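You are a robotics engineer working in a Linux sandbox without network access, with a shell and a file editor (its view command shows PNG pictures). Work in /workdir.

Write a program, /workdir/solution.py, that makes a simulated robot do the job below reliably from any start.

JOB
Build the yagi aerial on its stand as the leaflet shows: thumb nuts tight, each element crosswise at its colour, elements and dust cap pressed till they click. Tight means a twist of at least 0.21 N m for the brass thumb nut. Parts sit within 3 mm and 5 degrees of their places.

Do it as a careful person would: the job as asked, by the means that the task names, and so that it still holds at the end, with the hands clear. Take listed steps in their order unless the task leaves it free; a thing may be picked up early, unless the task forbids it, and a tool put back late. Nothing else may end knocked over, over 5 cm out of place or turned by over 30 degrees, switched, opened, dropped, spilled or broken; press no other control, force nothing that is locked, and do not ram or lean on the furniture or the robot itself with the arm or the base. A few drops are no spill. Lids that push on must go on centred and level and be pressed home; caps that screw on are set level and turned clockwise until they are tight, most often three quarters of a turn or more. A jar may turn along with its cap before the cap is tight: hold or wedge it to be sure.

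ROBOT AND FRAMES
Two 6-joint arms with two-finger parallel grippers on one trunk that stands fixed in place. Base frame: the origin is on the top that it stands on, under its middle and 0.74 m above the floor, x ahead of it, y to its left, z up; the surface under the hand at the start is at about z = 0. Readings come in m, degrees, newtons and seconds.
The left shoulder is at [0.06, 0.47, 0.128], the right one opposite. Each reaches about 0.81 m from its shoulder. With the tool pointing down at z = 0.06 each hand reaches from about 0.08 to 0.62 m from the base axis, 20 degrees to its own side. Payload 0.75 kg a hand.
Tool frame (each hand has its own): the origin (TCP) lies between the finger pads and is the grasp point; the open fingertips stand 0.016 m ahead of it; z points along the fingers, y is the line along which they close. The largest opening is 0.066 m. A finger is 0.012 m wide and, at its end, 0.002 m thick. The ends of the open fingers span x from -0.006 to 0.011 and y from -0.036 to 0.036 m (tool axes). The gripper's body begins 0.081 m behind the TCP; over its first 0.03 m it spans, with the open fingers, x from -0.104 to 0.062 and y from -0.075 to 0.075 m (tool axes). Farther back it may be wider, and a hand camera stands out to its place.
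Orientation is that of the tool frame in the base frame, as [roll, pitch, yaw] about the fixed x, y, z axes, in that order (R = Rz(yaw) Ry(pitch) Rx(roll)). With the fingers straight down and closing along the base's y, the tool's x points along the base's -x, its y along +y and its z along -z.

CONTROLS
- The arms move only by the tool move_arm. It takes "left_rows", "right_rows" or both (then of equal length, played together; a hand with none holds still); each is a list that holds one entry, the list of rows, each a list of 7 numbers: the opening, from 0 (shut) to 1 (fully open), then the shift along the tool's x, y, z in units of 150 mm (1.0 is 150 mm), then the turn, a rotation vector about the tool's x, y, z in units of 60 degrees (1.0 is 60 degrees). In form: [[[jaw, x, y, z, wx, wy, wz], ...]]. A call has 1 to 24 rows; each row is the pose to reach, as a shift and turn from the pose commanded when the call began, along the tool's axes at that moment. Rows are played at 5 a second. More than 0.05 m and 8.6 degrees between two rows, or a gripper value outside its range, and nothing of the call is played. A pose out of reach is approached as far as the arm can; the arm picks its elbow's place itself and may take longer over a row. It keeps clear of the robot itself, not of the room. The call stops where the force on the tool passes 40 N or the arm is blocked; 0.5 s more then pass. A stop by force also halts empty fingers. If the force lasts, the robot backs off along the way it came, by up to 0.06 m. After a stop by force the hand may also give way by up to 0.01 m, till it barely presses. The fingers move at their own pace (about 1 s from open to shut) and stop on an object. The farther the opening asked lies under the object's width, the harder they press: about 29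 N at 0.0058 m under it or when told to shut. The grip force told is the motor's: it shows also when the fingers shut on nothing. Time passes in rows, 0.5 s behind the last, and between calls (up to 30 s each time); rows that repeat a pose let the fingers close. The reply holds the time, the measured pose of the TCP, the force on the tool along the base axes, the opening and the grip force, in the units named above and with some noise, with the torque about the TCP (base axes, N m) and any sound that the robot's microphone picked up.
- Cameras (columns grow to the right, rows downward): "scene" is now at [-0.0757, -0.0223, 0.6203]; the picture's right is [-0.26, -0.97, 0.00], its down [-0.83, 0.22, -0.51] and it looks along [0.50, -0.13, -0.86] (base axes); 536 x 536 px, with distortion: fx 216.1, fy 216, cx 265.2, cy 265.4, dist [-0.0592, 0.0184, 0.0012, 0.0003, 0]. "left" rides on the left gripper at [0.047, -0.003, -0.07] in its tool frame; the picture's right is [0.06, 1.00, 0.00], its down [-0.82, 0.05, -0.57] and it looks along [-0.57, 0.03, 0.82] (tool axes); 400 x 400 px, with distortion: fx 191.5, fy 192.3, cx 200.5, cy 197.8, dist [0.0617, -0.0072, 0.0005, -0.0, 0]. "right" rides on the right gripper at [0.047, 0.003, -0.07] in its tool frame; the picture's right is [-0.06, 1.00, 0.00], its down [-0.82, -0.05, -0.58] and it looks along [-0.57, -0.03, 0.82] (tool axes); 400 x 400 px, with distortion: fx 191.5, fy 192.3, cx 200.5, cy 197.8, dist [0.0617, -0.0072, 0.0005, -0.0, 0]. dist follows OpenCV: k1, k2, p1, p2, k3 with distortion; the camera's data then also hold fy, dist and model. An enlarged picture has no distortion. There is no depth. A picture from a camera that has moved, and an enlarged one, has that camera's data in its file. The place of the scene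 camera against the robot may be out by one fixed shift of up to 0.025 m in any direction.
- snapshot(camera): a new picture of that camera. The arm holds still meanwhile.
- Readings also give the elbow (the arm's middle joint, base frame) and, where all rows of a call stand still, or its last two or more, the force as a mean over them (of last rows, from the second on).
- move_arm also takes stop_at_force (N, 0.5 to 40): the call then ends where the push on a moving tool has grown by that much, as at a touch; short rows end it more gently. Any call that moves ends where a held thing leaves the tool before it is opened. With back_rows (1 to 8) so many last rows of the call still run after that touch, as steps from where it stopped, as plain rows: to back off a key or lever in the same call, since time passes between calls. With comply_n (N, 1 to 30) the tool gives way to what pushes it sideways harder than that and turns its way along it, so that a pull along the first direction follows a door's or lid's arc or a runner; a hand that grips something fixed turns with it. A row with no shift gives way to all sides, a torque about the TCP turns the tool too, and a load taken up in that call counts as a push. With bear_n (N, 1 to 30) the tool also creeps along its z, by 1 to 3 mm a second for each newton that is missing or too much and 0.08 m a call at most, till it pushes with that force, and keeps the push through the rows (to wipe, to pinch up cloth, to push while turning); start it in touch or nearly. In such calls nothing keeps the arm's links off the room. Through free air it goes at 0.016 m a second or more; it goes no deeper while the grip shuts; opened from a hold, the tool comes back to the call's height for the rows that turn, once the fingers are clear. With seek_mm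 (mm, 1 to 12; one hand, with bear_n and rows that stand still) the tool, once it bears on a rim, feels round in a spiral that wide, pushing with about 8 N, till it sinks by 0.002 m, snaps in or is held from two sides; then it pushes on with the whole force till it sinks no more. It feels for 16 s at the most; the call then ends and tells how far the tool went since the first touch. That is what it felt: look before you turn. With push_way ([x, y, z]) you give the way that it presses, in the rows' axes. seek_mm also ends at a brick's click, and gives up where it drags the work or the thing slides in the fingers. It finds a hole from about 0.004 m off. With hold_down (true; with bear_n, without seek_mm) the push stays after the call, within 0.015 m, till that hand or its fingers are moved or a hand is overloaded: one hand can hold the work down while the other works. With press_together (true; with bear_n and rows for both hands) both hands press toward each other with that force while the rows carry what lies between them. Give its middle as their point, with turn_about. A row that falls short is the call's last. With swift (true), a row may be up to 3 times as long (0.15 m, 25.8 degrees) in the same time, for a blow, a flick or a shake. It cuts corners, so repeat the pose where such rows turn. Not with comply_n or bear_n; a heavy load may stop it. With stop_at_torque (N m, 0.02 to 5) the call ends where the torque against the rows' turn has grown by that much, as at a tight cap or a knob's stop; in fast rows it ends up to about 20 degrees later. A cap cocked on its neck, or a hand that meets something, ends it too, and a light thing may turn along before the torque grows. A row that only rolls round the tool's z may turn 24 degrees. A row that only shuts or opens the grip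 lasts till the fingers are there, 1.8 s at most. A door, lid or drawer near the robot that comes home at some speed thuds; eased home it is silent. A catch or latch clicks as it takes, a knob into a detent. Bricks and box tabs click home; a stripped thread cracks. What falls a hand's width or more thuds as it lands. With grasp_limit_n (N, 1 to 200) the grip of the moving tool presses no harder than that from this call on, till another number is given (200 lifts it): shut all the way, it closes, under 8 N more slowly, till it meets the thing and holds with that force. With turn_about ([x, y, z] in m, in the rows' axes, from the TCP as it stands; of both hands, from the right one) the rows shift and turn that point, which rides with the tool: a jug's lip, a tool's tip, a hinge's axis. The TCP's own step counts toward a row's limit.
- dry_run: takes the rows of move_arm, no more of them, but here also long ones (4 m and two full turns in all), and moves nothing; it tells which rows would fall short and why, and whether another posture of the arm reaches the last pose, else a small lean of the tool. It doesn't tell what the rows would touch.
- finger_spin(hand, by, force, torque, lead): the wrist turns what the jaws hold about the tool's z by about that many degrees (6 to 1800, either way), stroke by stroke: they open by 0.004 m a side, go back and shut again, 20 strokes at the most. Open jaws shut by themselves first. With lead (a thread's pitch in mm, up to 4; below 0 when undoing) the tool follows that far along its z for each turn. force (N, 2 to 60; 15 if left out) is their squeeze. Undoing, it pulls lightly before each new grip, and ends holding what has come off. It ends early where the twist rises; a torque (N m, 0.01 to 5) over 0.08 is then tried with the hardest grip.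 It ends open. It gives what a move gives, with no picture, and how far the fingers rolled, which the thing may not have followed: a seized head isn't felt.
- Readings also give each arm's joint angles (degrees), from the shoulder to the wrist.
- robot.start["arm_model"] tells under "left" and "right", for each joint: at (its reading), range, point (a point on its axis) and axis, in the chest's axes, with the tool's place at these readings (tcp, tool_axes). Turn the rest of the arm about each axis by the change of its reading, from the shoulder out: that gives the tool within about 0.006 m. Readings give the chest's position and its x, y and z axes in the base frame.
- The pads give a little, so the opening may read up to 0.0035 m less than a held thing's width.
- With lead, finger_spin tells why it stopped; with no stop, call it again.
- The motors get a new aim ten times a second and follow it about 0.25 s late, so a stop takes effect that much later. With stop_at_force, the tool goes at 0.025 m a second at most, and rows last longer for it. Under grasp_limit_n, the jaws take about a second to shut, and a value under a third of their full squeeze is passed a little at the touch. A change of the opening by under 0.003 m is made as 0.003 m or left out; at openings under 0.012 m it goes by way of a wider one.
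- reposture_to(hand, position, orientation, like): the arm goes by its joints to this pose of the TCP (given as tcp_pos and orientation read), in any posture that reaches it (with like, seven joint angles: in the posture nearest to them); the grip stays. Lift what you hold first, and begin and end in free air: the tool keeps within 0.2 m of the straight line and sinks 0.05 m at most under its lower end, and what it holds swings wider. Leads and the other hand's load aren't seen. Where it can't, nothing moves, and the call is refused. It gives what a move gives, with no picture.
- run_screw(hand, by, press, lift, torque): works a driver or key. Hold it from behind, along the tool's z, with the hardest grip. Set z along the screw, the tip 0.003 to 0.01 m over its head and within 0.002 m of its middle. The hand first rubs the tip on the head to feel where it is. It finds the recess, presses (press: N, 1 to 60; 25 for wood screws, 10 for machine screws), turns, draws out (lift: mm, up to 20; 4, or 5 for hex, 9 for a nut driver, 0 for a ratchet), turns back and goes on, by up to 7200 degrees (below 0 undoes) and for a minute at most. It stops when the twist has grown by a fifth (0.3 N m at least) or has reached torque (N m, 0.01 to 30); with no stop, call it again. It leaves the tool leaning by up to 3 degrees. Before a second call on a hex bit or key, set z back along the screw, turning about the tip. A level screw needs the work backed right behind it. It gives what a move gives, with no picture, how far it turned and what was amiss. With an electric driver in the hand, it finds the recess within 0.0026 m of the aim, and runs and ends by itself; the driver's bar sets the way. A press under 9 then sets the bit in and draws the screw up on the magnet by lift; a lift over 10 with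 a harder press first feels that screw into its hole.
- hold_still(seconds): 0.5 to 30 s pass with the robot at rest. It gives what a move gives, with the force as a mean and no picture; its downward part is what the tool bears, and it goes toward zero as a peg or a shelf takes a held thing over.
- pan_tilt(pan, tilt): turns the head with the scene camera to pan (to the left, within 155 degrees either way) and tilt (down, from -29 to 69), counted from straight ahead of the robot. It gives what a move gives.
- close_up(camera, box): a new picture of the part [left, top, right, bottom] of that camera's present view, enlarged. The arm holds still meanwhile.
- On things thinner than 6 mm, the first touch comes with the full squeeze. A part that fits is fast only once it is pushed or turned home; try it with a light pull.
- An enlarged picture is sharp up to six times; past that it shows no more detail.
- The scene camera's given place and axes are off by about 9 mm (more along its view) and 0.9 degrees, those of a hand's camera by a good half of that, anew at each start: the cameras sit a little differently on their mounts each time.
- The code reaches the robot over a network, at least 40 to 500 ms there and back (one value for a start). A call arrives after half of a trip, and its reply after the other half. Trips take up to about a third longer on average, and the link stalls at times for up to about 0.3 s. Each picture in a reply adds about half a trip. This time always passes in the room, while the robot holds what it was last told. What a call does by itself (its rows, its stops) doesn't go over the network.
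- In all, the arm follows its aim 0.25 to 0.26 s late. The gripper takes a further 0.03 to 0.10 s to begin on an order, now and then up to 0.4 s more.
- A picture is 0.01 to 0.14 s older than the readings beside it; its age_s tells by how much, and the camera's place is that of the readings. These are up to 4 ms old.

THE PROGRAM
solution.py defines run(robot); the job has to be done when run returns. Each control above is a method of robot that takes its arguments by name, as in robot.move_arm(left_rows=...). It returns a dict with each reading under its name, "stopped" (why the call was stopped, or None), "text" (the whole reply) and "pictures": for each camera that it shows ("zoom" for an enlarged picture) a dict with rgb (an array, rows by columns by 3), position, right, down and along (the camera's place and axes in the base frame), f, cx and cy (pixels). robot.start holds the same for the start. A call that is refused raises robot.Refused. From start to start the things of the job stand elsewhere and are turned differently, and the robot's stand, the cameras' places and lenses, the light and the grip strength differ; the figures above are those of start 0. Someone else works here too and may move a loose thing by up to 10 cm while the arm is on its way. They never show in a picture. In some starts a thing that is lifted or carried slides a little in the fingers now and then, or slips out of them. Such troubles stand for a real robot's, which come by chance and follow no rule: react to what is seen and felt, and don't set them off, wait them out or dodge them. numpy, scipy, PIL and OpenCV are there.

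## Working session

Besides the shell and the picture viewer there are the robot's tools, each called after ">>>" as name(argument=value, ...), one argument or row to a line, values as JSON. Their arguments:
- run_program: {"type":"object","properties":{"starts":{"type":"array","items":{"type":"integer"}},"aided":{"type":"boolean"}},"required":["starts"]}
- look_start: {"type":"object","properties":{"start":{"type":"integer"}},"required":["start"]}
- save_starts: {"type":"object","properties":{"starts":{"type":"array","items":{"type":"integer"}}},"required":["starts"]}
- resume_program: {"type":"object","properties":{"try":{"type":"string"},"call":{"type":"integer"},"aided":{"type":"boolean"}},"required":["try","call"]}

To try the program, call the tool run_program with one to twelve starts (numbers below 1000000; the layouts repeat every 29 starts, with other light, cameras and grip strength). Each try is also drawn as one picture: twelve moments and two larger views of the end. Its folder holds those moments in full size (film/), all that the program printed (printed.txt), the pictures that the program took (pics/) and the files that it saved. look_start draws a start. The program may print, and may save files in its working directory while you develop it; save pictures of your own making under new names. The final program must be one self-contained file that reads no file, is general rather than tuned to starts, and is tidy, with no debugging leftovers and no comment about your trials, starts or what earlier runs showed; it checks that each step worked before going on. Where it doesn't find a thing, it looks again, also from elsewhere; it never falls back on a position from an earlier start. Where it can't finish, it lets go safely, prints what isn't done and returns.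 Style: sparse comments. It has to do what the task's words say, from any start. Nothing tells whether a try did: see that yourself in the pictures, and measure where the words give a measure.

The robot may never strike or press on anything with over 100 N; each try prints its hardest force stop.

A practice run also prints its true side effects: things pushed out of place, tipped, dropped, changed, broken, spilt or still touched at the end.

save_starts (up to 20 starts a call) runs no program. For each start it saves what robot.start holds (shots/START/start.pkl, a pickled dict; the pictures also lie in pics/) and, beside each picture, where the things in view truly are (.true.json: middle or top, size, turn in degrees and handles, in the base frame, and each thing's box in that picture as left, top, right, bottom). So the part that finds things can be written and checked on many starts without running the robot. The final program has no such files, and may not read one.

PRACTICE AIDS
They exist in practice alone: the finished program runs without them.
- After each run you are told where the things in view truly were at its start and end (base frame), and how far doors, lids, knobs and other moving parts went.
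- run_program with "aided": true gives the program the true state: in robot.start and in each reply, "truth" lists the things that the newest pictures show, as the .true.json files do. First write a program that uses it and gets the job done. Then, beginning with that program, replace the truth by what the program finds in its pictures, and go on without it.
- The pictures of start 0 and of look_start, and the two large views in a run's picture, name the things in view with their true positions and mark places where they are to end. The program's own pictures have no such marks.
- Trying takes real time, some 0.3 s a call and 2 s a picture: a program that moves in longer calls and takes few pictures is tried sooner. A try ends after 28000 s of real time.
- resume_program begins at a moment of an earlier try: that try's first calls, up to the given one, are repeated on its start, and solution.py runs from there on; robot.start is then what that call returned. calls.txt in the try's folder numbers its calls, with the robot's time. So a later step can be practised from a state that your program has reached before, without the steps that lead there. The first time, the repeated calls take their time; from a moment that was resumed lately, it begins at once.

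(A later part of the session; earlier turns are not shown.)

View /workdir/v/a.png

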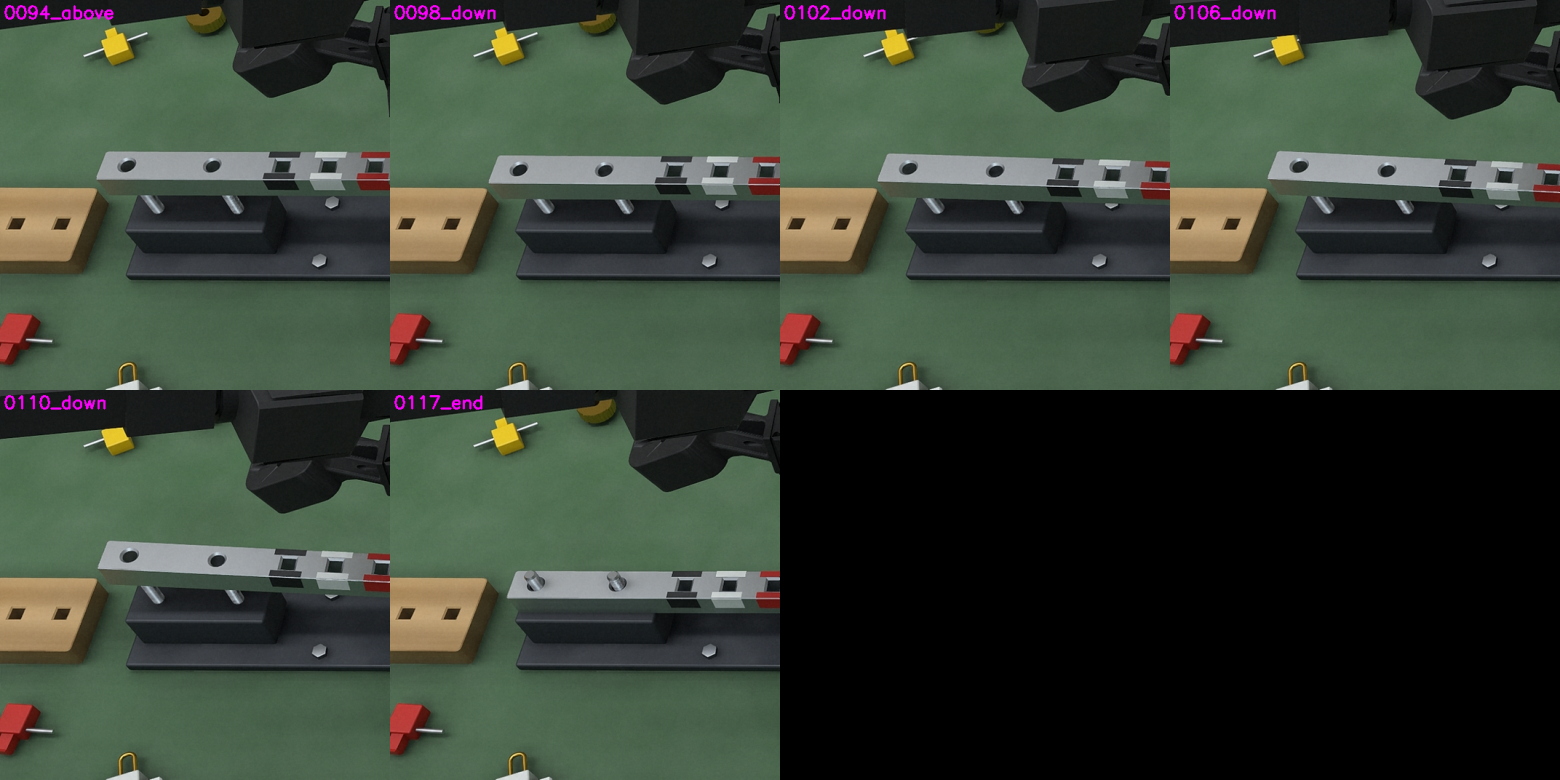

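```bash
cd /workdir && cat src/a_kin.py src/b_fit.py
```

```text
import copy
import functools
import itertools
import math
import numpy as np
import cv2
from scipy.spatial.transform import Rotation
from scipy.spatial import ConvexHull

RAD = math.pi / 180
EX, EY, EZ = np.eye(3)


def rot(v):
    return cv2.Rodrigues(np.asarray(v, float).reshape(3, 1))[0]


def rotvec(R):
    return Rotation.from_matrix(R).as_rotvec()


def rx(a):
    c, s = math.cos(a), math.sin(a)
    return np.array([[1, 0, 0], [0, c, -s], [0, s, c]])


def ry(a):
    c, s = math.cos(a), math.sin(a)
    return np.array([[c, 0, s], [0, 1, 0], [-s, 0, c]])


def rz(a):
    c, s = math.cos(a), math.sin(a)
    return np.array([[c, -s, 0], [s, c, 0], [0, 0, 1]])


def frame(p=(0, 0, 0), R=None):
    T = np.eye(4)
    T[:3, 3] = p
    if R is not None:
        T[:3, :3] = R
    return T


def inv(T):
    return frame(-T[:3, :3].T @ T[:3, 3], T[:3, :3].T)


def apply(T, P):
    return np.asarray(P, float) @ T[:3, :3].T + T[:3, 3]


def shifted(T, d):
    return frame(T[:3, 3] + d, T[:3, :3])


def nudged(T, x):
    """T after a shift x[:3] and a turn x[3:] about its own origin, both in outer axes."""
    return frame(T[:3, 3] + x[:3], rot(x[3:6]) @ T[:3, :3])


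def between(A, B):
    return np.r_[B[:3, 3] - A[:3, 3], rotvec(B[:3, :3] @ A[:3, :3].T)]


def unit(v):
    return v / (np.linalg.norm(v) + 1e-12)


def wrap(a):
    return (a + math.pi) % (2 * math.pi) - math.pi


def heading(v):
    return math.atan2(v[1], v[0])


def pointing(yaw, lean=0.0):
    """Tool axes, fingers down; the camera looks toward yaw. lean > 0 swings the fingers that way too."""
    return rz(yaw) @ np.diag([-1.0, 1, -1]) @ ry(-lean)


class Chain:
    """Six-joint arm with a spherical wrist, sized from the robot's arm model."""
    FLANGE = np.array([[0, 0, 1.0], [0, 1, 0], [-1, 0, 0]])
    USED = [0, 1, 3, 4, 5, 6]

    def __init__(self, model, chest):
        pts = np.array(model['point'])
        self.side = 1.0 if model['axis'][0][2] > 0 else -1.0
        self.base = pts[1] + chest
        upper = pts[3] - pts[1]
        self.l1 = np.linalg.norm(upper)
        self.l2 = np.linalg.norm(pts[5] - pts[3])
        self.l3 = np.linalg.norm(np.array(model['tcp']) - pts[5])
        self.crook = math.atan2(0.05955, 0.3)
        self.lo, self.hi = np.array(model['range'])[self.USED].T * RAD

    def links(self, q):
        s = self.side
        R1 = rz(s * q[0])
        R2 = R1 @ ry(q[1] + self.crook)
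        elbow = self.base + R2[:, 2] * self.l1
        R3 = R1 @ ry(q[1] + q[2] - math.pi / 2)
        wrist = elbow + R3[:, 0] * self.l2
        R4 = R3 @ rx(s * q[3])
        R5 = R4 @ ry(q[4])
        T = frame(wrist + R5[:, 0] * self.l3, R5 @ rx(s * q[5]) @ self.FLANGE)
        axes = np.array([s * EZ, R1[:, 1], R1[:, 1], s * R3[:, 0], R4[:, 1], s * R5[:, 0]])
        return T, np.array([self.base, self.base, elbow, wrist, wrist, wrist]), axes

    def fk(self, q):
        return self.links(q)[0]

    def jacobian(self, q):
        T, pts, axes = self.links(q)
        return np.hstack([np.cross(axes, T[:3, 3] - pts), axes]).T

    def refined(self, q, T):
        """Joint angles near q that put the tool at T."""
        scale = np.array([1, 1, 1, 0.2, 0.2, 0.2])
        for _ in range(2):
            J = self.jacobian(q) * scale[:, None]
            q = q + np.linalg.solve(J.T @ J + 1e-4 * np.eye(6), J.T @ (between(self.fk(q), T) * scale))
        return q

    def ik(self, T, margin=0.0):
        """Joint angles with the elbow up and the wrist bent downward, or None."""
        w = T[:3, 3] - T[:3, 2] * self.l3 - self.base
        r, d = math.hypot(w[0], w[1]), np.linalg.norm(w)
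        c = (self.l1 ** 2 + self.l2 ** 2 - d * d) / (2 * self.l1 * self.l2)
        if abs(c) > 0.999:
            return None
        inner = math.acos(c)
        upper = math.atan2(r, w[2]) - math.asin(self.l2 * math.sin(inner) / d)
        head = math.atan2(w[1], w[0])
        q1 = upper - self.crook
        q2 = math.pi - inner + self.crook
        M = (rz(head) @ ry(q1 + q2 - math.pi / 2)).T @ T[:3, :3] @ self.FLANGE.T
        q = np.array([self.side * head, q1, q2, self.side * math.atan2(M[1, 0], -M[2, 0]),
                      math.acos(np.clip(M[0, 0], -1, 1)), self.side * math.atan2(M[0, 1], M[0, 2])])
        return q if self.allows(q, margin) else None

    def allows(self, q, margin):
        return bool(np.all(q > self.lo + margin) and np.all(q < self.hi - margin))

    def weight(self, q):
        """The torque of the arm's weight on each joint."""
        T, pts, axes = self.links(q)
        shoulder, elbow, wrist = pts[1:4]
        places = np.array([shoulder + 0.7 * (elbow - shoulder), elbow + 0.35 * (wrist - elbow), elbow + 0.83 * (wrist - elbow),
                           wrist + 0.05 * T[:3, 2], apply(T, [-0.01, 0, -0.1])])
        carried = np.triu(np.ones((6, 5)), -1) * [0.8, 0.32, 0.41, 0.12, 0.8]
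        lever = carried @ places - carried.sum(1)[:, None] * pts
        return 9.81 * (lever[:, 0] * axes[:, 1] - lever[:, 1] * axes[:, 0])

    def steps(self, a, b):
        """Tool poses from the angles a to b, no farther apart than two rows may be."""
        count = 1
        while True:
            poses = [self.fk(a + (b - a) * k / count) for k in range(count + 1)]
            D = np.array([between(*pair) for pair in zip(poses, poses[1:])])
            excess = max(np.linalg.norm(D[:, :3], axis=1).max() / 0.047, np.linalg.norm(D[:, 3:], axis=1).max() / RAD / 8.3)
            if excess <= 1:
                return poses[1:]
            count = math.ceil(count * excess)


def tool_pose(reply, hand):
    R = Rotation.from_euler('xyz', reply[hand + '_orientation'], degrees=True).as_matrix()
    return frame(reply[hand + '_tcp_pos'], R)


class View:
    """An undistorted picture with the camera's pose in some frame."""

    def __init__(self, pic, pose):
        self.rgb, self.pose = pic['rgb'], pose
        self.f, self.c = float(pic['f']), np.array([pic['cx'], pic['cy']], float)
        self.h, self.w = self.rgb.shape[:2]
        self.soft = cv2.GaussianBlur(self.rgb.astype(np.float32), (0, 0), 0.9)
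        self.tensors = {}

    @property
    def eye(self):
        return self.pose[:3, 3]

    def project(self, P):
        Q = (np.asarray(P, float) - self.eye) @ self.pose[:3, :3]
        return self.c + self.f * Q[..., :2] / np.maximum(Q[..., 2:], 1e-3)

    def ray(self, uv):
        n = (np.asarray(uv, float) - self.c) / self.f
        return np.concatenate([n, np.ones_like(n[..., :1])], -1) @ self.pose[:3, :3].T

    def on_level(self, uv, z):
        d = self.ray(uv)
        return self.eye + d * ((z - self.eye[2]) / d[..., 2:])

    def inside(self, uv, rim=2):
        return (uv[..., 0] > rim) & (uv[..., 1] > rim) & (uv[..., 0] < self.w - 1 - rim) & (uv[..., 1] < self.h - 1 - rim)

    def sample(self, uv, image=None):
        uv = np.asarray(uv, np.float32)
        flat = uv.reshape(len(uv), -1, 2)
        image = self.soft if image is None else image
        got = cv2.remap(image, flat[..., 0], flat[..., 1], cv2.INTER_LINEAR, borderMode=cv2.BORDER_REPLICATE)
        return got.reshape(uv.shape[:-1] + image.shape[2:])

    def tensor(self, stride):
        if stride not in self.tensors:
            soft = cv2.GaussianBlur(self.soft, (0, 0), 0.8 * stride)
            gx, gy = cv2.Sobel(soft, -1, 1, 0), cv2.Sobel(soft, -1, 0, 1)
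            t = np.dstack([(gx * gx).sum(2), (gx * gy).sum(2), (gy * gy).sum(2)])
            self.tensors[stride] = np.pad(t / (t[..., :1] + t[..., 2:] + (40.0 / stride) ** 2), ((150, 150), (150, 150), (0, 0)))
        return self.tensors[stride]

    def pixels(self, length, P):
        return length * self.f / max((P - self.eye) @ self.pose[:3, 2], 0.02)

    def shadow(self, solids, grow=0):
        """The pixels that these solids cover."""
        mask = np.zeros((self.h, self.w), np.uint8)
        for solid in solids:
            depth = (solid.corners - self.eye) @ self.pose[:3, 2] - 0.005
            front, back, a, b = solid.corners[depth > 0], solid.corners[depth <= 0], depth[depth > 0], depth[depth <= 0]
            cuts = front[:, None] + (back[None] - front[:, None]) * (a[:, None] / (a[:, None] - b[None]))[..., None]
            if len(front):
                uv = self.project(np.vstack([front, cuts.reshape(-1, 3)]))
                cv2.fillConvexPoly(mask, cv2.convexHull(np.clip(uv, -30000, 30000).round().astype(np.int32)), 1)
        return cv2.dilate(mask, np.ones((2 * grow + 1,) * 2)) > 0

    def paint(self):
        """A mask for each colour on the bench."""
        hue, sat, value = cv2.split(cv2.cvtColor(self.soft / 255, cv2.COLOR_RGB2HSV))
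        mat = (hue > 85) & (hue < 165) & (sat > 0.14) & (sat < 0.5) & (value > 0.15)
        value = value / (np.median(value[mat]) if mat.mean() > 0.05 else 0.45)
        least = self.soft.min(2)
        ridge = cv2.morphologyEx(least, cv2.MORPH_TOPHAT, np.ones((7, 7))) / (least + 30)
        masks = dict(mat=mat, red=((hue < 11) | (hue > 340)) & (sat > 0.45) & (value > 0.4),
                     orange=(hue >= 11) & (hue < 29) & (sat > 0.53) & (value > 0.5),
                     yellow=(hue > 36) & (hue < 66) & (sat > np.where(value > 1.3, 0.55, 0.66)) & (value > 0.3),
                     blue=(hue > 205) & (hue < 240) & (sat > 0.45) & (value > 0.5),
                     wood=(hue > 22) & (hue < 44) & (sat > 0.25) & (sat < 0.6) & (value > 0.5),
                     white=(sat < 0.2) & (value > 1.25), dark=(sat < 0.33) & (value < 0.95) & ~mat,
                     black=(sat < 0.33) & (value < 0.72) & ~mat, wire=np.clip(ridge * 5 - 0.25, 0, 1) * (sat < 0.3))
        masks['yellow'] = masks['yellow'] | (hue > 42) & (hue < 66) & (sat > 0.25) & (value > 1.6)
        return {name: mask.astype(np.float32) for name, mask in masks.items()}


def camera_pose(pic):
    U, _, V = np.linalg.svd(np.c_[pic['right'], pic['down'], pic['along']])
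    return frame(pic['position'], U @ V)


class Solid:
    """A convex body."""

    def __init__(self, corners):
        self.corners = np.asarray(corners, float)
        self.planes = np.unique(ConvexHull(self.corners).equations.round(7), axis=0)

    def moved(self, T):
        s = copy.copy(self)
        s.corners = apply(T, self.corners)
        n = self.planes[:, :3] @ T[:3, :3].T
        s.planes = np.c_[n, self.planes[:, 3] - n @ T[:3, 3]]
        return s

    def distance(self, P):
        return (P @ self.planes[:, :3].T + self.planes[:, 3]).max(-1)

    def hides(self, eye, P, grow=-0.0003):
        a = self.planes[:, :3] @ eye + self.planes[:, 3] - grow
        b = P @ self.planes[:, :3].T + self.planes[:, 3] - grow
        t = a / np.where(np.abs(a - b) < 1e-12, 1e-12, a - b)
        enter = np.where((a > 0) & (b <= 0), t, 0).max(1)
        leave = np.where((a <= 0) & (b > 0), t, 1).min(1)
        return (enter < leave) & ~((a > 0) & (b > 0)).any(1)


def block(lo, hi):
    return Solid([[x, y, z] for x in (lo[0], hi[0]) for y in (lo[1], hi[1]) for z in (lo[2], hi[2])])


def across(axis):
    u = unit(np.cross(axis, EX if abs(axis[0]) < 0.9 else EY))
    return u, np.cross(axis, u)


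class Shape:
    """Edge samples and convex bodies of a rigid part, in its own frame."""

    def __init__(self, step):
        self.step, self.rows, self.solids, self.table = step, [], [], None

    def edge(self, a, b, n1, n2, r=0.0, side=0, weight=1.0, count=None, dark=(0, 0, 0)):
        a, b = np.array(a, float), np.array(b, float)
        count = count or max(2, round(np.linalg.norm(b - a) / self.step))
        for t in (np.arange(count) + 0.75) / (count + 0.5):
            self.rows.append([*(a + t * (b - a)), *unit(b - a), *n1, *n2, *dark, r, side, weight])

    def box(self, lo, hi, r=0.0, top=True, bottom=True, weight=1.0):
        self.solids.append(block(lo, hi))
        ends = np.array([np.add(lo, r), np.subtract(hi, r)])
        axes = np.eye(3)
        for k in range(3):
            i, j = (k + 1) % 3, (k + 2) % 3
            for si in (0, 1):
                for sj in (0, 1):
                    level = si if i == 2 else sj if j == 2 else None
                    if (level == 1 and not top) or (level == 0 and not bottom):
                        continue
                    a, b = ends[0].copy(), ends[1].copy()
                    a[i] = b[i] = ends[si, i]
                    a[j] = b[j] = ends[sj, j]
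                    self.edge(a, b, axes[i] * (2 * si - 1), axes[j] * (2 * sj - 1), r, weight=weight)

    def ring(self, centre, axis, radius, lean=0.0, count=16, weight=1.0, dark=False):
        """The rim of a face that looks along axis; lean is the slope of the wall beside it (radius < 0: a hole)."""
        u, v = across(axis)
        for a in np.arange(count) * 2 * math.pi / count:
            out = u * math.cos(a) + v * math.sin(a)
            wall = unit(out * np.sign(radius) + lean * np.asarray(axis))
            self.rows.append([*(centre + out * abs(radius)), *np.cross(axis, out), *axis, *wall, *(-out * dark), 0, 0, weight])

    def rod(self, a, b, r, ends=(True, True), count=8, weight=1.0):
        a, b = np.array(a, float), np.array(b, float)
        axis = unit(b - a)
        for side in (-1, 1):
            self.edge(a, b, axis, axis, r, side, weight)
        for p, n, shown in ((a, -axis, ends[0]), (b, axis, ends[1])):
            if shown:
                self.ring(p, n, r, count=count, weight=weight)
        u, v = across(axis)
        rim = [r * (u * math.cos(t) + v * math.sin(t)) for t in np.arange(10) * math.pi / 5]
        self.solids.append(Solid([p + d for p in (a, b) for d in rim]))

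    def points(self):
        """Points along the edges of the solids, for tests of clearance."""
        P = np.vstack([np.array(self.rows).reshape(-1, 18)[:, :3]] + [solid.corners for solid in self.solids])
        return P[np.unique(np.floor(P / 0.002), axis=0, return_index=True)[1]]

    def seen(self, eye):
        """Points, tangents, outward normals (zero off the outline) and weights of the edges seen from eye."""
        if self.table is None:
            self.table = np.array(self.rows)
        P, tangent, n1, n2 = (self.table[:, k:k + 3] for k in (0, 3, 6, 9))
        r, side, weight = self.table[:, 15:].T
        v = eye - P
        v /= np.linalg.norm(v, axis=1)[:, None]
        f1, f2 = (n1 * v).sum(1), (n2 * v).sum(1)
        outline = ((f1 > 0.1) != (f2 > 0.1)) | (side != 0)
        out = np.cross(tangent, v)
        facing = np.linalg.norm(out, axis=1)
        out /= facing[:, None] + 1e-9
        mid = n1 + n2
        mid /= np.linalg.norm(mid, axis=1)[:, None] + 1e-9
        out *= np.where(side != 0, side, np.sign((out * mid).sum(1)))[:, None]
        P = P + r[:, None] * np.where(outline[:, None], out, mid)
        keep = np.flatnonzero(((f1 > 0.1) | (f2 > 0.1) | (side != 0)) & (facing > 0.25))
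        for solid in self.solids:
            keep = keep[~solid.hides(eye, P[keep])]
        return P[keep], tangent[keep], (out * outline[:, None])[keep], weight[keep], keep


class Trace:
    """The edges of a shape as one view should show them."""

    def __init__(self, view, shape, T, covers=()):
        P, tangent, out, weight, index = shape.seen(apply(inv(T), view.eye))
        W = apply(T, P)
        keep = np.flatnonzero(view.inside(view.project(W)) & ((W - view.eye) @ view.pose[:3, 2] > 0.015))
        for solid in covers:
            keep = keep[~solid.hides(view.eye, W[keep], 0.0008)]
        self.view, self.P, self.weight, self.index = view, P[keep], weight[keep], index[keep]
        W, out = W[keep], out[keep] @ T[:3, :3].T
        self.uv = view.project(W)
        d = view.project(W + 1e-4 * tangent[keep] @ T[:3, :3].T) - self.uv
        self.along = d / (np.linalg.norm(d, axis=1)[:, None] + 1e-12)
        self.normal = self.along[:, ::-1] * [1, -1]
        self.outline = out.any(1)
        flip = ((view.project(W + 1e-4 * out) - self.uv) * self.normal).sum(1) < 0
        self.normal[flip] *= -1
        dark = shape.table[self.index, 12:15] @ T[:3, :3].T
        self.dark = np.sign(((view.project(W + 1e-4 * dark) - self.uv) * self.normal).sum(1)) * dark.any(1)

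    def search(self, reach, paint=None):
        """Keeps the three strongest steps of colour across each edge."""
        s = np.arange(-reach - 2, reach + 3.0)
        line = self.uv[:, None] + s[None, :, None] * self.normal[:, None]
        profile = sum(self.view.sample(line + k * self.along[:, None]) for k in (-1.5, 0, 1.5)) / 3
        step = np.linalg.norm(profile[:, 2:] - profile[:, :-2], axis=2)
        a, b, c = step[:, :-2], step[:, 1:-1], step[:, 2:]
        power = np.where((b > a) & (b >= c) & (b > 3), b / (b + 14), 0)
        power *= (0.3 + 0.7 * b / (b.max(1, keepdims=True) + 1e-6))
        if self.dark.any():
            grey = np.log(profile.mean(2) + 12)
            fall = (grey[:, :-4] - grey[:, 4:]) * self.dark[:, None]
            power *= np.where(self.dark[:, None] != 0, np.clip(fall / (fall.max(1, keepdims=True) + 0.1), 0, 1) ** 2 * 1.2, 1)
        if paint is not None:
            drop = self.view.sample(line - 2.5 * self.normal[:, None], paint) - self.view.sample(line + 2.5 * self.normal[:, None], paint)
            power *= np.where(self.outline[:, None], 1 + 0.9 * drop[:, 2:-2], 1)
        place = s[2:-2] + 0.5 * (a - c) / np.minimum(a - 2 * b + c, -1e-6)
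        best = np.argsort(-power, axis=1)[:, :3]
        self.power = np.take_along_axis(power, best, 1)
        self.found = np.where(self.power > 0, np.take_along_axis(place, best, 1), 0) + (self.uv * self.normal).sum(1)[:, None]

    def misses(self, T, spread):
        """Weighted distances (px) to the matched steps, and their slope with the pose."""
        view, W = self.view, apply(T, self.P)
        Q = (W - view.eye) @ view.pose[:3, :3]
        n = Q[:, :2] / Q[:, 2:]
        d = self.found - ((view.c + view.f * n) * self.normal).sum(1)[:, None]
        w = self.power * np.exp(-0.5 * (d / spread) ** 2)
        total = w.sum(1)
        miss = (w * d).sum(1) / (total + 1e-9)
        g = (np.c_[self.normal, -(n * self.normal).sum(1)] * (view.f / Q[:, 2:])) @ view.pose[:3, :3].T
        return miss, total / (total + 0.15) * self.weight, np.c_[g, np.cross(W - T[:3, 3], g)]


class Fit:
    def __init__(self, T, info, score, count):
        self.T, self.info, self.score, self.count = T, info, score, count


def doubt(shift, turn, R=None):
    """Information matrix of a pose known to shift (m) and turn (degrees), along the axes R."""
    info = np.diag(np.r_[np.broadcast_to(shift, 3), np.broadcast_to(turn, 3) * RAD] ** -2.0)
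    if R is not None:
        B = np.kron(np.eye(2), R)
        info = B @ info @ B.T
    return info


def about(info, origin, point):
    """The same information, for turns about another point."""
    A = np.eye(6)
    A[:3, 3:] = np.cross(np.eye(3), point - origin)
    return A.T @ info @ A


def fit_shape(views, shape, T, prior, covers=(), reaches=(12, 7, 4), paint=None, anchor=None):
    """Moves the shape until its edges lie on those of the pictures."""
    anchor = T if anchor is None else anchor
    for reach in reaches:
        traces = [t for t in (Trace(v, shape, T, covers) for v in views) if len(t.P) > 3]
        if not traces:
            return Fit(T, np.zeros((6, 6)), 0.0, 0)
        for t in traces:
            t.search(reach, paint)
        for spread in (0.55 * reach, 0.4 * reach, 0.3 * reach, 0.25 * reach):
            miss, w, J = (np.concatenate(x) for x in zip(*(t.misses(T, spread) for t in traces)))
            scaled = w / (4 * max(spread, 1.0) ** 2)
            info = (J * scaled[:, None]).T @ J
            T = nudged(T, np.linalg.solve(info + prior, J.T @ (scaled * miss) + prior @ between(T, anchor)))
    return Fit(T, info, w.sum() / sum(t.weight.sum() for t in traces), len(w))


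def slide(view, shape, T, reach, covers=(), stride=2):
    """Shifts the shape across the view to where most of its edges meet steps of colour."""
    t = Trace(view, shape, T, covers)
    if len(t.P) < 8:
        return T, 0.0
    pick = np.linspace(0, len(t.P) - 1, min(len(t.P), 200)).astype(int)
    reach = int(min(max(reach, stride), 148)) // stride * stride
    tensor, votes = view.tensor(stride), 0
    for (u, v), (a, b), w in zip(t.uv[pick].round().astype(int) + 150 - reach, t.normal[pick], t.weight[pick]):
        patch = tensor[v:v + 2 * reach + 1:stride, u:u + 2 * reach + 1:stride]
        votes = votes + patch @ np.array([w * (a * a - 0.3), 2 * w * a * b, w * (b * b - 0.3)], np.float32)
    v, u = np.unravel_index(np.argmax(votes), votes.shape)
    depth = np.median((apply(T, t.P) - view.eye) @ view.pose[:3, 2])
    step = (np.array([u, v]) * stride - reach) * depth / view.f
    return shifted(T, view.pose[:3, :2] @ step), votes[v, u] / t.weight[pick].sum()


def best_fit(view, shape, guesses, reach, prior, covers=(), keep=3, reaches=(10, 6, 4), paint=None):
    """Slides each guess by up to reach (px) and fits the most promising ones."""
    slid = sorted((slide(view, shape, T, reach, covers, 3 if reach > 40 else 2 if reach > 9 else 1) for T in guesses), key=lambda s: -s[1])
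    return max((fit_shape([view], shape, T, prior, covers, reaches, paint) for T, _ in slid[:keep]), key=lambda fit: fit.score)


def prism(centre, radius, low, high, sides=12):
    angles = (np.arange(sides) + 0.5) * 2 * math.pi / sides
    return Solid([[centre[0] + radius * math.cos(a), centre[1] + radius * math.sin(a), z] for a in angles for z in (low, high)])
```

```bash
cd /workdir && cat src/c_parts.py src/d_arm.py src/e_see.py
```

```text
MM = 0.001
STUDS = (0.0, 0.055)
SOCKETS = 0.1 + 0.03 * np.arange(13)
ORDER = ['black', 'white'] + ['red'] * 3 + ['yellow'] * 4 + ['blue'] * 4
SEAT = 0.06
PEG = 0.012


def mm(*values):
    return np.array(values, float) * MM


def pegged(thick, wide, high, round_=0.6, peg=12.0):
    """A body on a square peg. Origin under the body, z toward the head, y along the rod."""
    s = Shape(1.3 * MM)
    s.box(mm(-thick / 2, -wide / 2, 0), mm(thick / 2, wide / 2, high), round_ * MM)
    s.box(mm(-4, -4, 1.1 - peg), mm(4, 4, 0), top=False, bottom=False)
    for k in range(4):
        n, u = rz(k * math.pi / 2)[:, :2].T
        slope, neck, tip = unit(n - EZ), mm(0, 0, 1.1 - peg), mm(0, 0, -peg)
        s.edge((n - u) * 4 * MM + neck, (n + u) * 4 * MM + neck, n, slope, count=4)
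        s.edge((n - u) * 2.9 * MM + tip, (n + u) * 2.9 * MM + tip, -EZ, slope, count=4)
    return s


def element_shape(span, wide=17.9, high=20.4, level=4.8, peg=12.2, r=0.8):
    s = pegged(12, wide, high, peg=peg)
    for side in (-1, 1):
        s.rod(mm(0, side * wide / 2, level), mm(0, side * span / 2, level), r * MM, (False, True), weight=0.6)
    return s


def dipole_shape(wide=23.9, high=20.9, level=9.2, bend=4.5, span=58.4, r=0.65, plug=4.95, top=30.0, peg=12.2):
    s = pegged(16, wide, high, 1.0, peg)
    s.rod(mm(0, 0, high), mm(0, 0, top), plug * MM, (False, True), count=16)
    for side in (-1, 1):
        arc = [mm(0, side * (span / 2 - bend + bend * math.sin(a)), level + bend * math.cos(a)) for a in np.linspace(0, math.pi, 5)]
        wire = [mm(0, side * wide / 2, level + bend), *arc, mm(0, side * wide / 2, level - bend)]
        for a, b in zip(wire, wire[1:]):
            s.rod(a, b, r * MM, (False, False), weight=0.5)
    return s


def nut_shape(r=15.0, high=15.0, hole=4.37):
    """Origin in the middle of the underside."""
    s = Shape(1.5 * MM)
    s.rod(mm(0, 0, 0), mm(0, 0, high), r * MM, count=56)
    s.ring(mm(0, 0, high), EZ, -hole * MM, count=24, dark=True)
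    return s


def cap_shape(r=8.0, high=14.0, bevel=0.8):
    s = Shape(1.0 * MM)
    s.rod(mm(0, 0, 0), mm(0, 0, high - bevel), r * MM, count=40)
    s.ring(mm(0, 0, high), EZ, (r - bevel) * MM, lean=1.0, count=32, weight=0.6)
    s.solids.append(Solid(s.solids.pop().corners * [1, 1, high / (high - bevel)]))
    return s


def boom_shape(end=17.0, hole=4.2, deep=1.4, bore=4.4, sunk=1.2, mark=10.0, inner=6.0, skirt=12.0, first=100.0, second=55.0):
    """Origin on the top face at the outer stud hole, x toward the far end."""
    s = Shape(5 * MM)
    s.box(mm(-end, -11, -20), mm(490 - end, 11, 0), 0.5 * MM)
    s.solids = [block(mm(-end, -11, -20), mm(490 - end, 11, -1.6))]
    for x in (0, second):
        s.ring(mm(x, 0, -sunk), EZ, -bore * MM, count=20, dark=True)
    for k in range(13):
        c = mm(first + 30 * k, 0, 0)
        for j in range(4):
            n, u = rz(j * math.pi / 2)[:, :2].T
            a, b = (c + ((n + e * u) * hole - EZ * deep) * MM for e in (-1, 1))
            s.edge(a, b, unit(EZ - n), -n, count=4, dark=-n)
        w = 0.3 if ORDER[k] == 'white' else 1.0
        for side in (-1, 1):
            s.edge(c + mm(-mark, side * inner, 0), c + mm(mark, side * inner, 0), EZ, EZ, count=4, weight=w / 2)
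            for e in (-mark, mark):
                s.edge(c + mm(e, side * inner, 0), c + mm(e, side * 11, 0), EZ, EZ, count=2, weight=w)
                s.edge(c + mm(e, side * 11, 0), c + mm(e, side * 11, -skirt), side * EY, side * EY, count=3, weight=w)
    return s


def stand_shape(wide=34.5, near=-26.3, far=483.0, thick=8.2, b0=-18.4, b1=75.8, bw=17.6, r0=379.2, r1=408.3, stud=72.3, sr=3.5,
                bolt1=108.4, bolt2=453.8, bolty=24.15, second=55.0):
    """Origin on the bench under the outer stud, x toward the rest block."""
    s = Shape(5 * MM)
    s.box(mm(near, -wide, 0), mm(far, wide, thick), MM)
    s.box(mm(b0, -bw, thick), mm(b1, bw, 40), MM)
    s.box(mm(r0, -bw, thick), mm(r1, bw, 40), MM)
    s.step = 2.5 * MM
    for x in (0, second):
        s.rod(mm(x, 0, 40), mm(x, 0, stud), sr * MM, count=12, weight=1.5)
    for x in (bolt1, bolt2):
        for y in (-bolty, bolty):
            s.ring(mm(x, y, 12), EZ, 4.6 * MM, count=12)
            s.solids.append(block(mm(x - 4.5, y - 4.5, thick), mm(x + 4.5, y + 4.5, 11.5)))
    return s


def box_shape(length, width, height):
    s = Shape(5 * MM)
    s.box([-length / 2, -width / 2, 0], [length / 2, width / 2, height], MM)
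    return s


def finger_shape(width, gap=0.4, back=-3.0, thick=2.0):
    """Outline of the fingertips as the hand's camera sees it."""
    s = Shape(1.0 * MM)
    for side in (-1, 1):
        def at(x, y, z):
            return (mm(x, y, z) + EY * width / 2) * [1, side, 1]
        near, far, outer = at(7, gap, 16), at(back, gap, 16), at(7, gap + thick, 16)
        s.edge(near, far, -side * EY, -side * EY, count=10, dark=side * EY)
        s.edge(far, far + 0.35 * (at(-26.8, 7, -54) - far), -side * EY, -side * EY, count=20, dark=side * EY)
        s.edge(outer, outer + 0.35 * (at(19, 26, -40) - outer), EX, EX, count=20, dark=-side * EY)
    return s


def finger_solids(width):
    """The two fingers at this opening, in the tool frame."""
    hull = np.array([[7, 0, 16], [-3, 0, 16], [7, 2.3, 16], [-3, 2.3, 16], [19, 4, -40], [19, 27, -40],
                     [-28, 6, -56], [-22, 33, -56], [23, 4, -56], [23, 33, -56]]) * MM
    return [Solid((hull + EY * width / 2) * [1, side, 1]) for side in (-1, 1)]


def joined(*placed):
    s = Shape(0)
    for shape, T in placed:
        t = np.array(shape.rows)
        t[:, :3] = apply(T, t[:, :3])
        for k in (3, 6, 9, 12):
            t[:, k:k + 3] = t[:, k:k + 3] @ T[:3, :3].T
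        s.rows += t.tolist()
        s.solids += [x.moved(T) for x in shape.solids]
    return s


WIDEST = 0.066


class Trouble(Exception):
    """A step did not work out."""


class Arm:
    """One arm: its readings, its errors as far as they are known, and moves that allow for joint friction."""

    def __init__(self, robot, hand):
        self.robot, self.hand = robot, hand
        self.chain = Chain(robot.start['arm_model'][hand], np.array(robot.start['chest position']))
        self.lens = robot.start['pictures'][hand]
        self.nominal_eye = inv(tool_pose(robot.start, hand)) @ camera_pose(self.lens)
        self.errors = np.zeros(18)
        self.lead = np.array([[-0.15, -1.9, -0.7, 0, 0, 0], [0.15, -0.1, 0, 0, 0, 0]]) * RAD
        self.way = np.zeros(6, int)
        self.jaw, self.load, self.hold = 1.0, None, None
        self.note(robot.start)
        self.aim, self.order = self.q.copy(), self.chain.fk(self.q)

    def angles(self, T):
        q = self.chain.ik(T)
        return self.chain.refined(self.q, T) if q is None or abs(q - self.q).max() > 0.02 else q

    def note(self, reply):
        self.reply = reply
        self.q = np.array(reply[self.hand + '_joint angles'])[Chain.USED] * RAD
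        self.q = self.angles(tool_pose(reply, self.hand))
        self.width = reply[self.hand + '_gripper_width']
        return reply

    def bent(self, q, errors=None):
        e = self.errors if errors is None else errors
        return e[:6] + e[6:12] * self.chain.weight(q)

    def pose(self, q=None, errors=None):
        q = self.q if q is None else q
        return self.chain.fk(q + self.bent(q, errors))

    def mount(self, errors=None):
        return nudged(self.nominal_eye, (self.errors if errors is None else errors)[12:])

    def slope(self, q):
        """How the camera's pose changes with each of the errors."""
        T, pts, axes = self.chain.links(q + self.bent(q))
        J = np.hstack([np.cross(axes, apply(T, self.mount()[:3, 3]) - pts), axes]).T
        return np.hstack([J, J * self.chain.weight(q), np.kron(np.eye(2), T[:3, :3])])

    def solve(self, T, margin=4 * RAD):
        """The readings at which the tool is truly at T, or None."""
        q = self.chain.ik(T)
        if q is None:
            return None
        q = q - self.bent(q - self.bent(q))
        return q if self.chain.allows(q, margin) else None

    def sync(self):
        T = self.chain.fk(self.q)
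        self.note(self.robot.reposture_to(hand=self.hand, position=list(T[:3, 3]), like=self.reply[self.hand + '_joint angles'],
                                          orientation=list(Rotation.from_matrix(T[:3, :3]).as_euler('xyz', degrees=True))))
        self.aim, self.order = self.angles(T), T

    def send(self, aims, **options):
        """Plays joint aims as rows; returns why it stopped, if it did."""
        poses, last = [], self.aim
        for aim in aims:
            poses += self.chain.steps(last, aim)
            last = aim
        for k in range(0, len(poses), 24):
            back = inv(self.order)
            rows = [[self.jaw, *(D[:3, 3] / 0.15), *(rotvec(D[:3, :3]) / RAD / 60)] for D in (back @ T for T in poses[k:k + 24])]
            self.note(self.robot.move_arm(**{self.hand + '_rows': [np.array(rows).tolist()]}, **options))
            if self.reply['stopped']:
                self.forget()
                return self.reply['stopped']
            self.order = poses[k:k + 24][-1]
        self.aim = np.array(last)
        return None

    def forget(self):
        self.aim, self.order = self.q.copy(), tool_pose(self.reply, self.hand)

    def follow(self, path, learn=True, **options):
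        """Goes along a path of readings; each joint is led by what it lagged when it last went that way."""
        before, aims, joints = self.q, [], np.arange(6)
        aim, at, way = self.aim, self.q, self.way
        for q in path:
            moving = (abs(q - at) > 0.04 * RAD) | (joints > 2)
            way = np.where(moving, (q > at) & (joints < 3), way)
            aim, at = np.where(moving, q + self.lead[way, joints], aim), np.where(moving, q, at)
            aims.append(aim)
        stop = self.send(aims + [aim], **options)
        self.way = way
        if learn and not stop:
            miss = path[-1] - self.q
            sure = (abs(self.q - before) > 0.05 * RAD) | (miss * (2 * way - 1) > 0) | (joints > 2)
            change = np.clip(aim - self.q - self.lead[way, joints], -0.6 * RAD, 0.6 * RAD)
            self.lead[way, joints] += sure * change * [0.4, 0.6, 0.5, 0.3, 0.3, 0.3]
        return stop

    def grip(self, width, **options):
        self.jaw = float(np.clip(width / WIDEST, 0, 1))
        self.send([self.aim], **options)
        return self.width

    def line(self, T, step=0.01):
        """Readings along the straight way to T, or None."""
        start = self.pose()
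        x = between(start, T)
        count = max(1, math.ceil(np.linalg.norm(x[:3]) / step), math.ceil(np.linalg.norm(x[3:]) / (step * 8)))
        path = [self.solve(nudged(start, x * k / count), RAD) for k in range(1, count + 1)]
        if any(q is None for q in path) or abs(np.diff([self.q] + path, axis=0)).max() > 1:
            return None
        return path

    def move(self, T, step=0.01, **options):
        path = self.line(T, step)
        if path is None:
            raise Trouble('a pose is out of reach')
        return self.follow(path, **options)

    def settle(self, T, within=0.0007, point=(0, 0, 0), tries=5):
        """Corrects the tool's pose until this point of it is near where T has it; height counts half."""
        for left in range(tries, -1, -1):
            miss = np.linalg.norm((apply(self.pose(), point) - apply(T, point)) * [1, 1, 0.5])
            if miss < within or not left:
                return miss
            self.move(T, 0.02)

    def look(self, place, span, held=False):
        """An enlarged view of span (m) round a place; with held, in the tool's frame."""
        lens = self.lens
        p = apply(inv(self.mount() if held else self.pose() @ self.mount()), place)
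        depth, side = max(p[2], 0.03), len(lens['rgb'])
        size = int(np.clip(span * lens['f'] / depth, side / 6, side))
        corner = np.clip([lens['cx'], lens['cy']] + lens['f'] * p[:2] / depth - size / 2, 0, side - size).astype(int).tolist()
        pic = self.robot.close_up(camera=self.hand, box=corner + [c + size for c in corner])['pictures']['zoom']
        self.q = self.angles(camera_pose(pic) @ inv(self.nominal_eye))
        return View(pic, self.mount() if held else self.pose() @ self.mount())

    def fingers(self, held=False):
        return [s if held else s.moved(self.pose()) for s in finger_solids(self.width)]


SHAPES = dict(black=element_shape(66), white=dipole_shape(), red=element_shape(54), yellow=element_shape(51),
              blue=element_shape(48), nut=nut_shape(), cap=cap_shape(), boom=boom_shape(), stand=stand_shape())
COLOUR = dict(nut='yellow', cap='orange')
STOCK = dict(black=1, white=1, red=3, yellow=4, blue=4, nut=2, cap=1)
BENCH = (0.0, 0.66, 0.75)


def lying(p, yaw):
    """An element on its flat side, the head toward yaw, the middle of its body at p."""
    return frame(p, rz(yaw) @ ry(math.pi / 2)) @ frame(mm(0, 0, -10))


class Plan:
    """Masks of several views, laid on one level and seen from above."""

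    def __init__(self, views, names, level, centre, size, step, hidden=()):
        self.centre, self.step, self.half, self.level = np.array(centre), step, round(size / step / 2), level
        n = (np.arange(2 * self.half + 1) - self.half) * step
        P = np.dstack([*np.meshgrid(centre[0] + n, centre[1] + n), np.full((len(n),) * 2, level)])
        self.layers = np.zeros(P.shape[:2] + (len(names),), np.float32)
        free = (P[..., 0] > BENCH[0]) & (P[..., 0] < BENCH[1] + 0.1) & (abs(P[..., 1]) < BENCH[2])
        for view in views:
            uv = view.project(P)
            fresh = free & view.inside(uv)
            masks = np.dstack([view.paint[name] for name in names]) * ~view.shadow(hidden, 2)[..., None]
            self.layers[fresh] = view.sample(uv, masks).reshape(self.layers.shape)[fresh]
            free &= ~fresh

    def sweep(self, score, angles, count=1, apart=0.03):
        """The flat poses at which score(band) peaks; band gives a layer's mean over a rectangle (mm) of that pose."""
        found, size = [], self.layers.shape[:2]
        for angle in angles:
            turned = cv2.warpAffine(self.layers, cv2.getRotationMatrix2D((self.half, self.half), angle, 1), size).reshape(self.layers.shape)

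            def band(layer, x0, x1, y0, y1):
                box = [max(1, round(v * MM / self.step)) | 1 for v in (x1 - x0, y1 - y0)]
                shift = [-round(v * MM / self.step / 2) for v in (y0 + y1, x0 + x1)]
                return np.roll(cv2.blur(np.ascontiguousarray(turned[..., layer]), box), shift, (0, 1))
            scores = score(band)
            for _ in range(count):
                _, value, _, at = cv2.minMaxLoc(scores)
                cv2.circle(scores, at, round(apart / self.step), -9, -1)
                R = rz(angle * RAD)
                found.append((value, frame([*(self.centre + R[:2, :2] @ (np.array(at) - self.half) * self.step), self.level], R)))
        kept = []
        for value, T in sorted(found, key=lambda f: -f[0]):
            if all(np.linalg.norm(T[:2, 3] - U[:2, 3]) > apart for _, U in kept):
                kept.append((value, T))
        return kept[:count]

    def patches(self, layer, least):
        """The outlines of the layer's patches of at least this area."""
        mask = cv2.morphologyEx((self.layers[..., layer] > 0.5).astype(np.uint8), cv2.MORPH_OPEN, np.ones((3, 3)))
        outlines = cv2.findContours(mask, cv2.RETR_EXTERNAL, cv2.CHAIN_APPROX_NONE)[0]
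        return [((c[:, 0] - self.half) * self.step + self.centre).astype(np.float32)
                for c in outlines if cv2.contourArea(c) * self.step ** 2 > least]


def fit_long(views, shape, guesses, prior, reach=14):
    """Fits a long part that may reach over several views."""
    middle = np.mean(shape.solids[0].corners, 0)
    view = min(views, key=lambda v: np.linalg.norm(v.project(apply(guesses[0], middle)) - v.w / 2))
    fit = best_fit(view, shape, guesses, reach, prior, reaches=(8, 5, 3))
    return fit_shape(views, shape, fit.T, prior, reaches=(5, 3))


def find_stand(views, hidden):
    plan = Plan(views, ['dark'], 0.008, (0.3, 0), 1.5, 0.003, hidden)
    value, T = plan.sweep(lambda band: band(0, -255, 255, -33, 33) - 0.4 * (band(0, -255, 255, 45, 60) + band(0, -255, 255, -60, -45)),
                          np.arange(0, 180, 1.5))[0]
    if value < 0.4:
        return None
    eye = views[0].eye
    guesses = [frame(eye + (T[:3, 3] - eye) * (1 + rise / eye[2]), T[:3, :3] @ rz(turn)) @ frame(mm(-228, 0, -8))
               for turn in (0, math.pi) for rise in np.arange(-0.045, 0.046, 0.009)]
    fit = fit_long(views, SHAPES['stand'], guesses, doubt(0.03, (0.8, 0.8, 3)), 20)
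    return fit.T if fit.score > 0.35 else None


def marks_match(views, T):
    """How well the coloured marks of a boom at T, and the bare metal beside them, show in the views."""
    spots = np.array([[x, y, 0] for x in np.r_[SOCKETS, 0.49] for y in (-0.0085, 0.0085)])
    hits = []
    for view in views:
        uv = view.project(apply(T, spots))
        for colour in ('red', 'yellow', 'blue'):
            wanted = np.repeat([kind == colour for kind in ORDER + [None]], 2)
            hits.append((view.sample(uv, view.paint[colour]) * np.where(wanted, 1, -1))[view.inside(uv)].sum())
    return sum(hits)


def find_boom(views, hidden):
    plan = Plan(views, ['red', 'yellow', 'blue'], 0.02, (0.3, 0), 1.5, 0.003, hidden)

    def score(band):
        runs = [band(0, -80, 0, -12, 12), band(1, 10, 120, -12, 12), band(2, 130, 240, -12, 12)]
        return sum(runs) + 2 * np.minimum.reduce(runs)
    value, T = plan.sweep(score, np.arange(0, 360, 2))[0]
    if value < 0.5:
        return None
    fits = [fit_long(views, SHAPES['boom'], [T @ frame(mm(x, 0, 0), rz(a * RAD)) @ frame(mm(-230, 0, 0)) for a in (-1.5, 0, 1.5)],
                     doubt((0.02, 0.02, 0.004), (1, 1, 3)), 10) for x in (-20, 0, 20)]
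    return max(fits, key=lambda fit: fit.score + 0.02 * marks_match(views, fit.T)).T


def find_furniture(views, hidden):
    """The leaflet, the cartons and the wooden blocks, as (shape, pose)."""
    found = []
    plan = Plan(views, ['white'], 0.0, (0.3, 0), 1.5, 0.003, hidden)
    for outline in plan.patches(0, 0.012):
        hull = cv2.approxPolyDP(cv2.convexHull(outline), 0.008, True)[:, 0].astype(float)
        sides = [pair for pair in zip(hull, np.roll(hull, 1, 0)) if np.linalg.norm(pair[0] - pair[1]) > 0.2]
        a, b = sorted(min(sides or [hull[:2]], key=lambda pair: pair[0][0] + pair[1][0]), key=lambda p: p[1])
        shape, half = Shape(0), max(np.linalg.norm(b - a), 0.42) / 2 + 0.004
        shape.solids = [Solid([[x, y, z] for x, z in ((-0.004, 0), (0.2, 0), (0.08, 0.27), (0.11, 0.27)) for y in (-half, half)])]
        found.append((shape, frame([*(a + b) / 2, 0], rz(heading(b - a) - math.pi / 2))))
    plan = Plan(views, ['wood'], 0.015, (0.3, 0), 1.36, 0.002, hidden)
    for outline in plan.patches(0, 0.004):
        centre, size, angle = cv2.minAreaRect(outline)
        T = frame([*centre, 0], rz((angle + (90 if size[0] < size[1] else 0)) * RAD))
        if outline[:, 0].max() > BENCH[1] + 0.08:
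            shape = Shape(0)
            shape.solids = [block([outline[:, 0].min() + 0.005, outline[:, 1].min(), 0], [0.9, outline[:, 1].max(), 0.11])]
            found.append((shape, np.eye(4)))
        else:
            shapes = [box_shape(length, 0.06, 0.02) for length in (0.192, 0.224)]
            fit, shape = max(((fit_long(views, s, [T], doubt((0.01, 0.01, 0.003), (1, 1, 3))), s) for s in shapes), key=lambda f: f[0].score)
            found.append((shape, frame([*fit.T[:2, 3], 0], rz(heading(fit.T[:, 0])))))
    return found


def blobs(view, hidden):
    """Patches of the parts' colours that are about a part's size, as (colour, place)."""
    found, free = [], ~view.shadow(hidden, 2)
    for colour, least in (('white', 200), ('red', 70), ('yellow', 110), ('blue', 70), ('orange', 70)):
        mask = (view.paint[colour] * free).astype(np.uint8)
        thin = view.pixels(0.009 if colour == 'white' else 0.004, view.on_level((view.w / 2, view.h / 2), 0))
        mask = cv2.morphologyEx(mask, cv2.MORPH_OPEN, np.ones((int(np.clip(thin, 2, 25)),) * 2))
        count, labels, stats, centres = cv2.connectedComponentsWithStats(mask)
        for k in range(1, count):
            p = view.on_level(centres[k], 0.01)
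            unit_area = view.pixels(MM, p) ** 2 / max(unit(p - view.eye) @ view.pose[:3, 2], 0.3)
            area = stats[k, 4] / unit_area
            if view.ray(centres[k])[2] < -0.2 and BENCH[0] < p[0] < BENCH[1] and abs(p[1]) < BENCH[2] and least < area < 2600:
                spots = np.argwhere(labels == k)[:, ::-1].astype(np.float32)
                pieces = 2 if area > (1300 if colour == 'yellow' else 900) else 1
                split = cv2.kmeans(spots, pieces, None, (cv2.TERM_CRITERIA_MAX_ITER, 10, 0), 2, cv2.KMEANS_PP_CENTERS)[2]
                found += [(colour, view.on_level(uv, 0.01)) for uv in split]
    return found


def dark_spots(views, centre, size, hidden):
    """Places that look like a dark body between two bright rods."""
    plan = Plan(views, ['black', 'wire'], 0.008, centre, size, 0.0015, hidden)

    def score(band):
        body = band(0, -6, 6, -6, 6)
        rods = [np.minimum(band(1, -2, 2, a, a + 18) * 2.5, 1) for a in (13, -31)]
        return body * (1.2 + 0.5 * (rods[0] + rods[1]) + 0.5 * np.minimum(*rods)) - band(0, -27, 27, -27, 27)
    return [T[:3, 3] for value, T in plan.sweep(score, np.arange(0, 180, 10), 4) if value > 0.8]


def painted(view, kind, T, covers=()):
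    """The share of a part's body that shows its colour."""
    P = apply(T, SHAPES[kind].solids[0].corners)
    P = np.vstack([P.mean(0) + (P - P.mean(0)) * k for k in (0.5, 0.75)])
    for solid in covers:
        P = P[~solid.hides(view.eye, P, 0.001)]
    uv = view.project(P)
    uv = uv[view.inside(uv)]
    return float(view.sample(uv, view.paint[COLOUR.get(kind, kind)]).mean()) if len(uv) else 0.0


def recognise(view, colour, place, covers, floor, slack=0.005):
    """The kind and the pose of the part that shows as a patch at place; floor(p) is the height of the ground there."""
    results = []
    uv, reach = view.project(place), view.pixels(slack, place)
    scale = view.pixels(MM, place)
    reaches = tuple(int(np.clip(k * scale, low, 14)) for k, low in ((3.5, 4), (2, 3), (1.2, 3)))
    for kind in [kind for kind in STOCK if COLOUR.get(kind, kind) == colour]:
        shape, paint = SHAPES[kind], view.paint[colour]
        if kind in COLOUR:
            p = view.on_level(uv, floor(place) + 0.009) - 0.009 * EZ
            fit = best_fit(view, shape, [frame(p)], reach, doubt((0.01, 0.01, 0.003), 2), covers, 1, reaches, paint)
        else:
            p = view.on_level(uv, floor(place) + (0.008 if kind == 'white' else 0.006))
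            prior = doubt((0.01, 0.01, 0.004), (9, 9, 20))
            guesses = [lying(p, a) @ frame(mm(0, 0, 2)) for a in np.arange(24) * 15 * RAD]
            fit = best_fit(view, shape, guesses, reach, prior, covers, 4, reaches, paint)
            if fit.score < 0.62 and scale > 1.5:
                middle = frame(mm(0, 0, 10))
                guesses = [fit.T @ middle @ frame(R=rx(turn) @ rot(np.array([0, a, b]) * RAD)) @ inv(middle)
                           for turn in (0, math.pi) for a in (-22, 0, 22) for b in (-22, 0, 22)]
                fit = max(fit, best_fit(view, shape, guesses, reach, prior, covers, 4, reaches, paint), key=lambda f: f.score)
        fit.score *= 0.5 + 0.5 * min(1, painted(view, kind, fit.T, covers) / 0.7)
        results.append((kind, fit))
    return max(results, key=lambda r: r[1].score)
```

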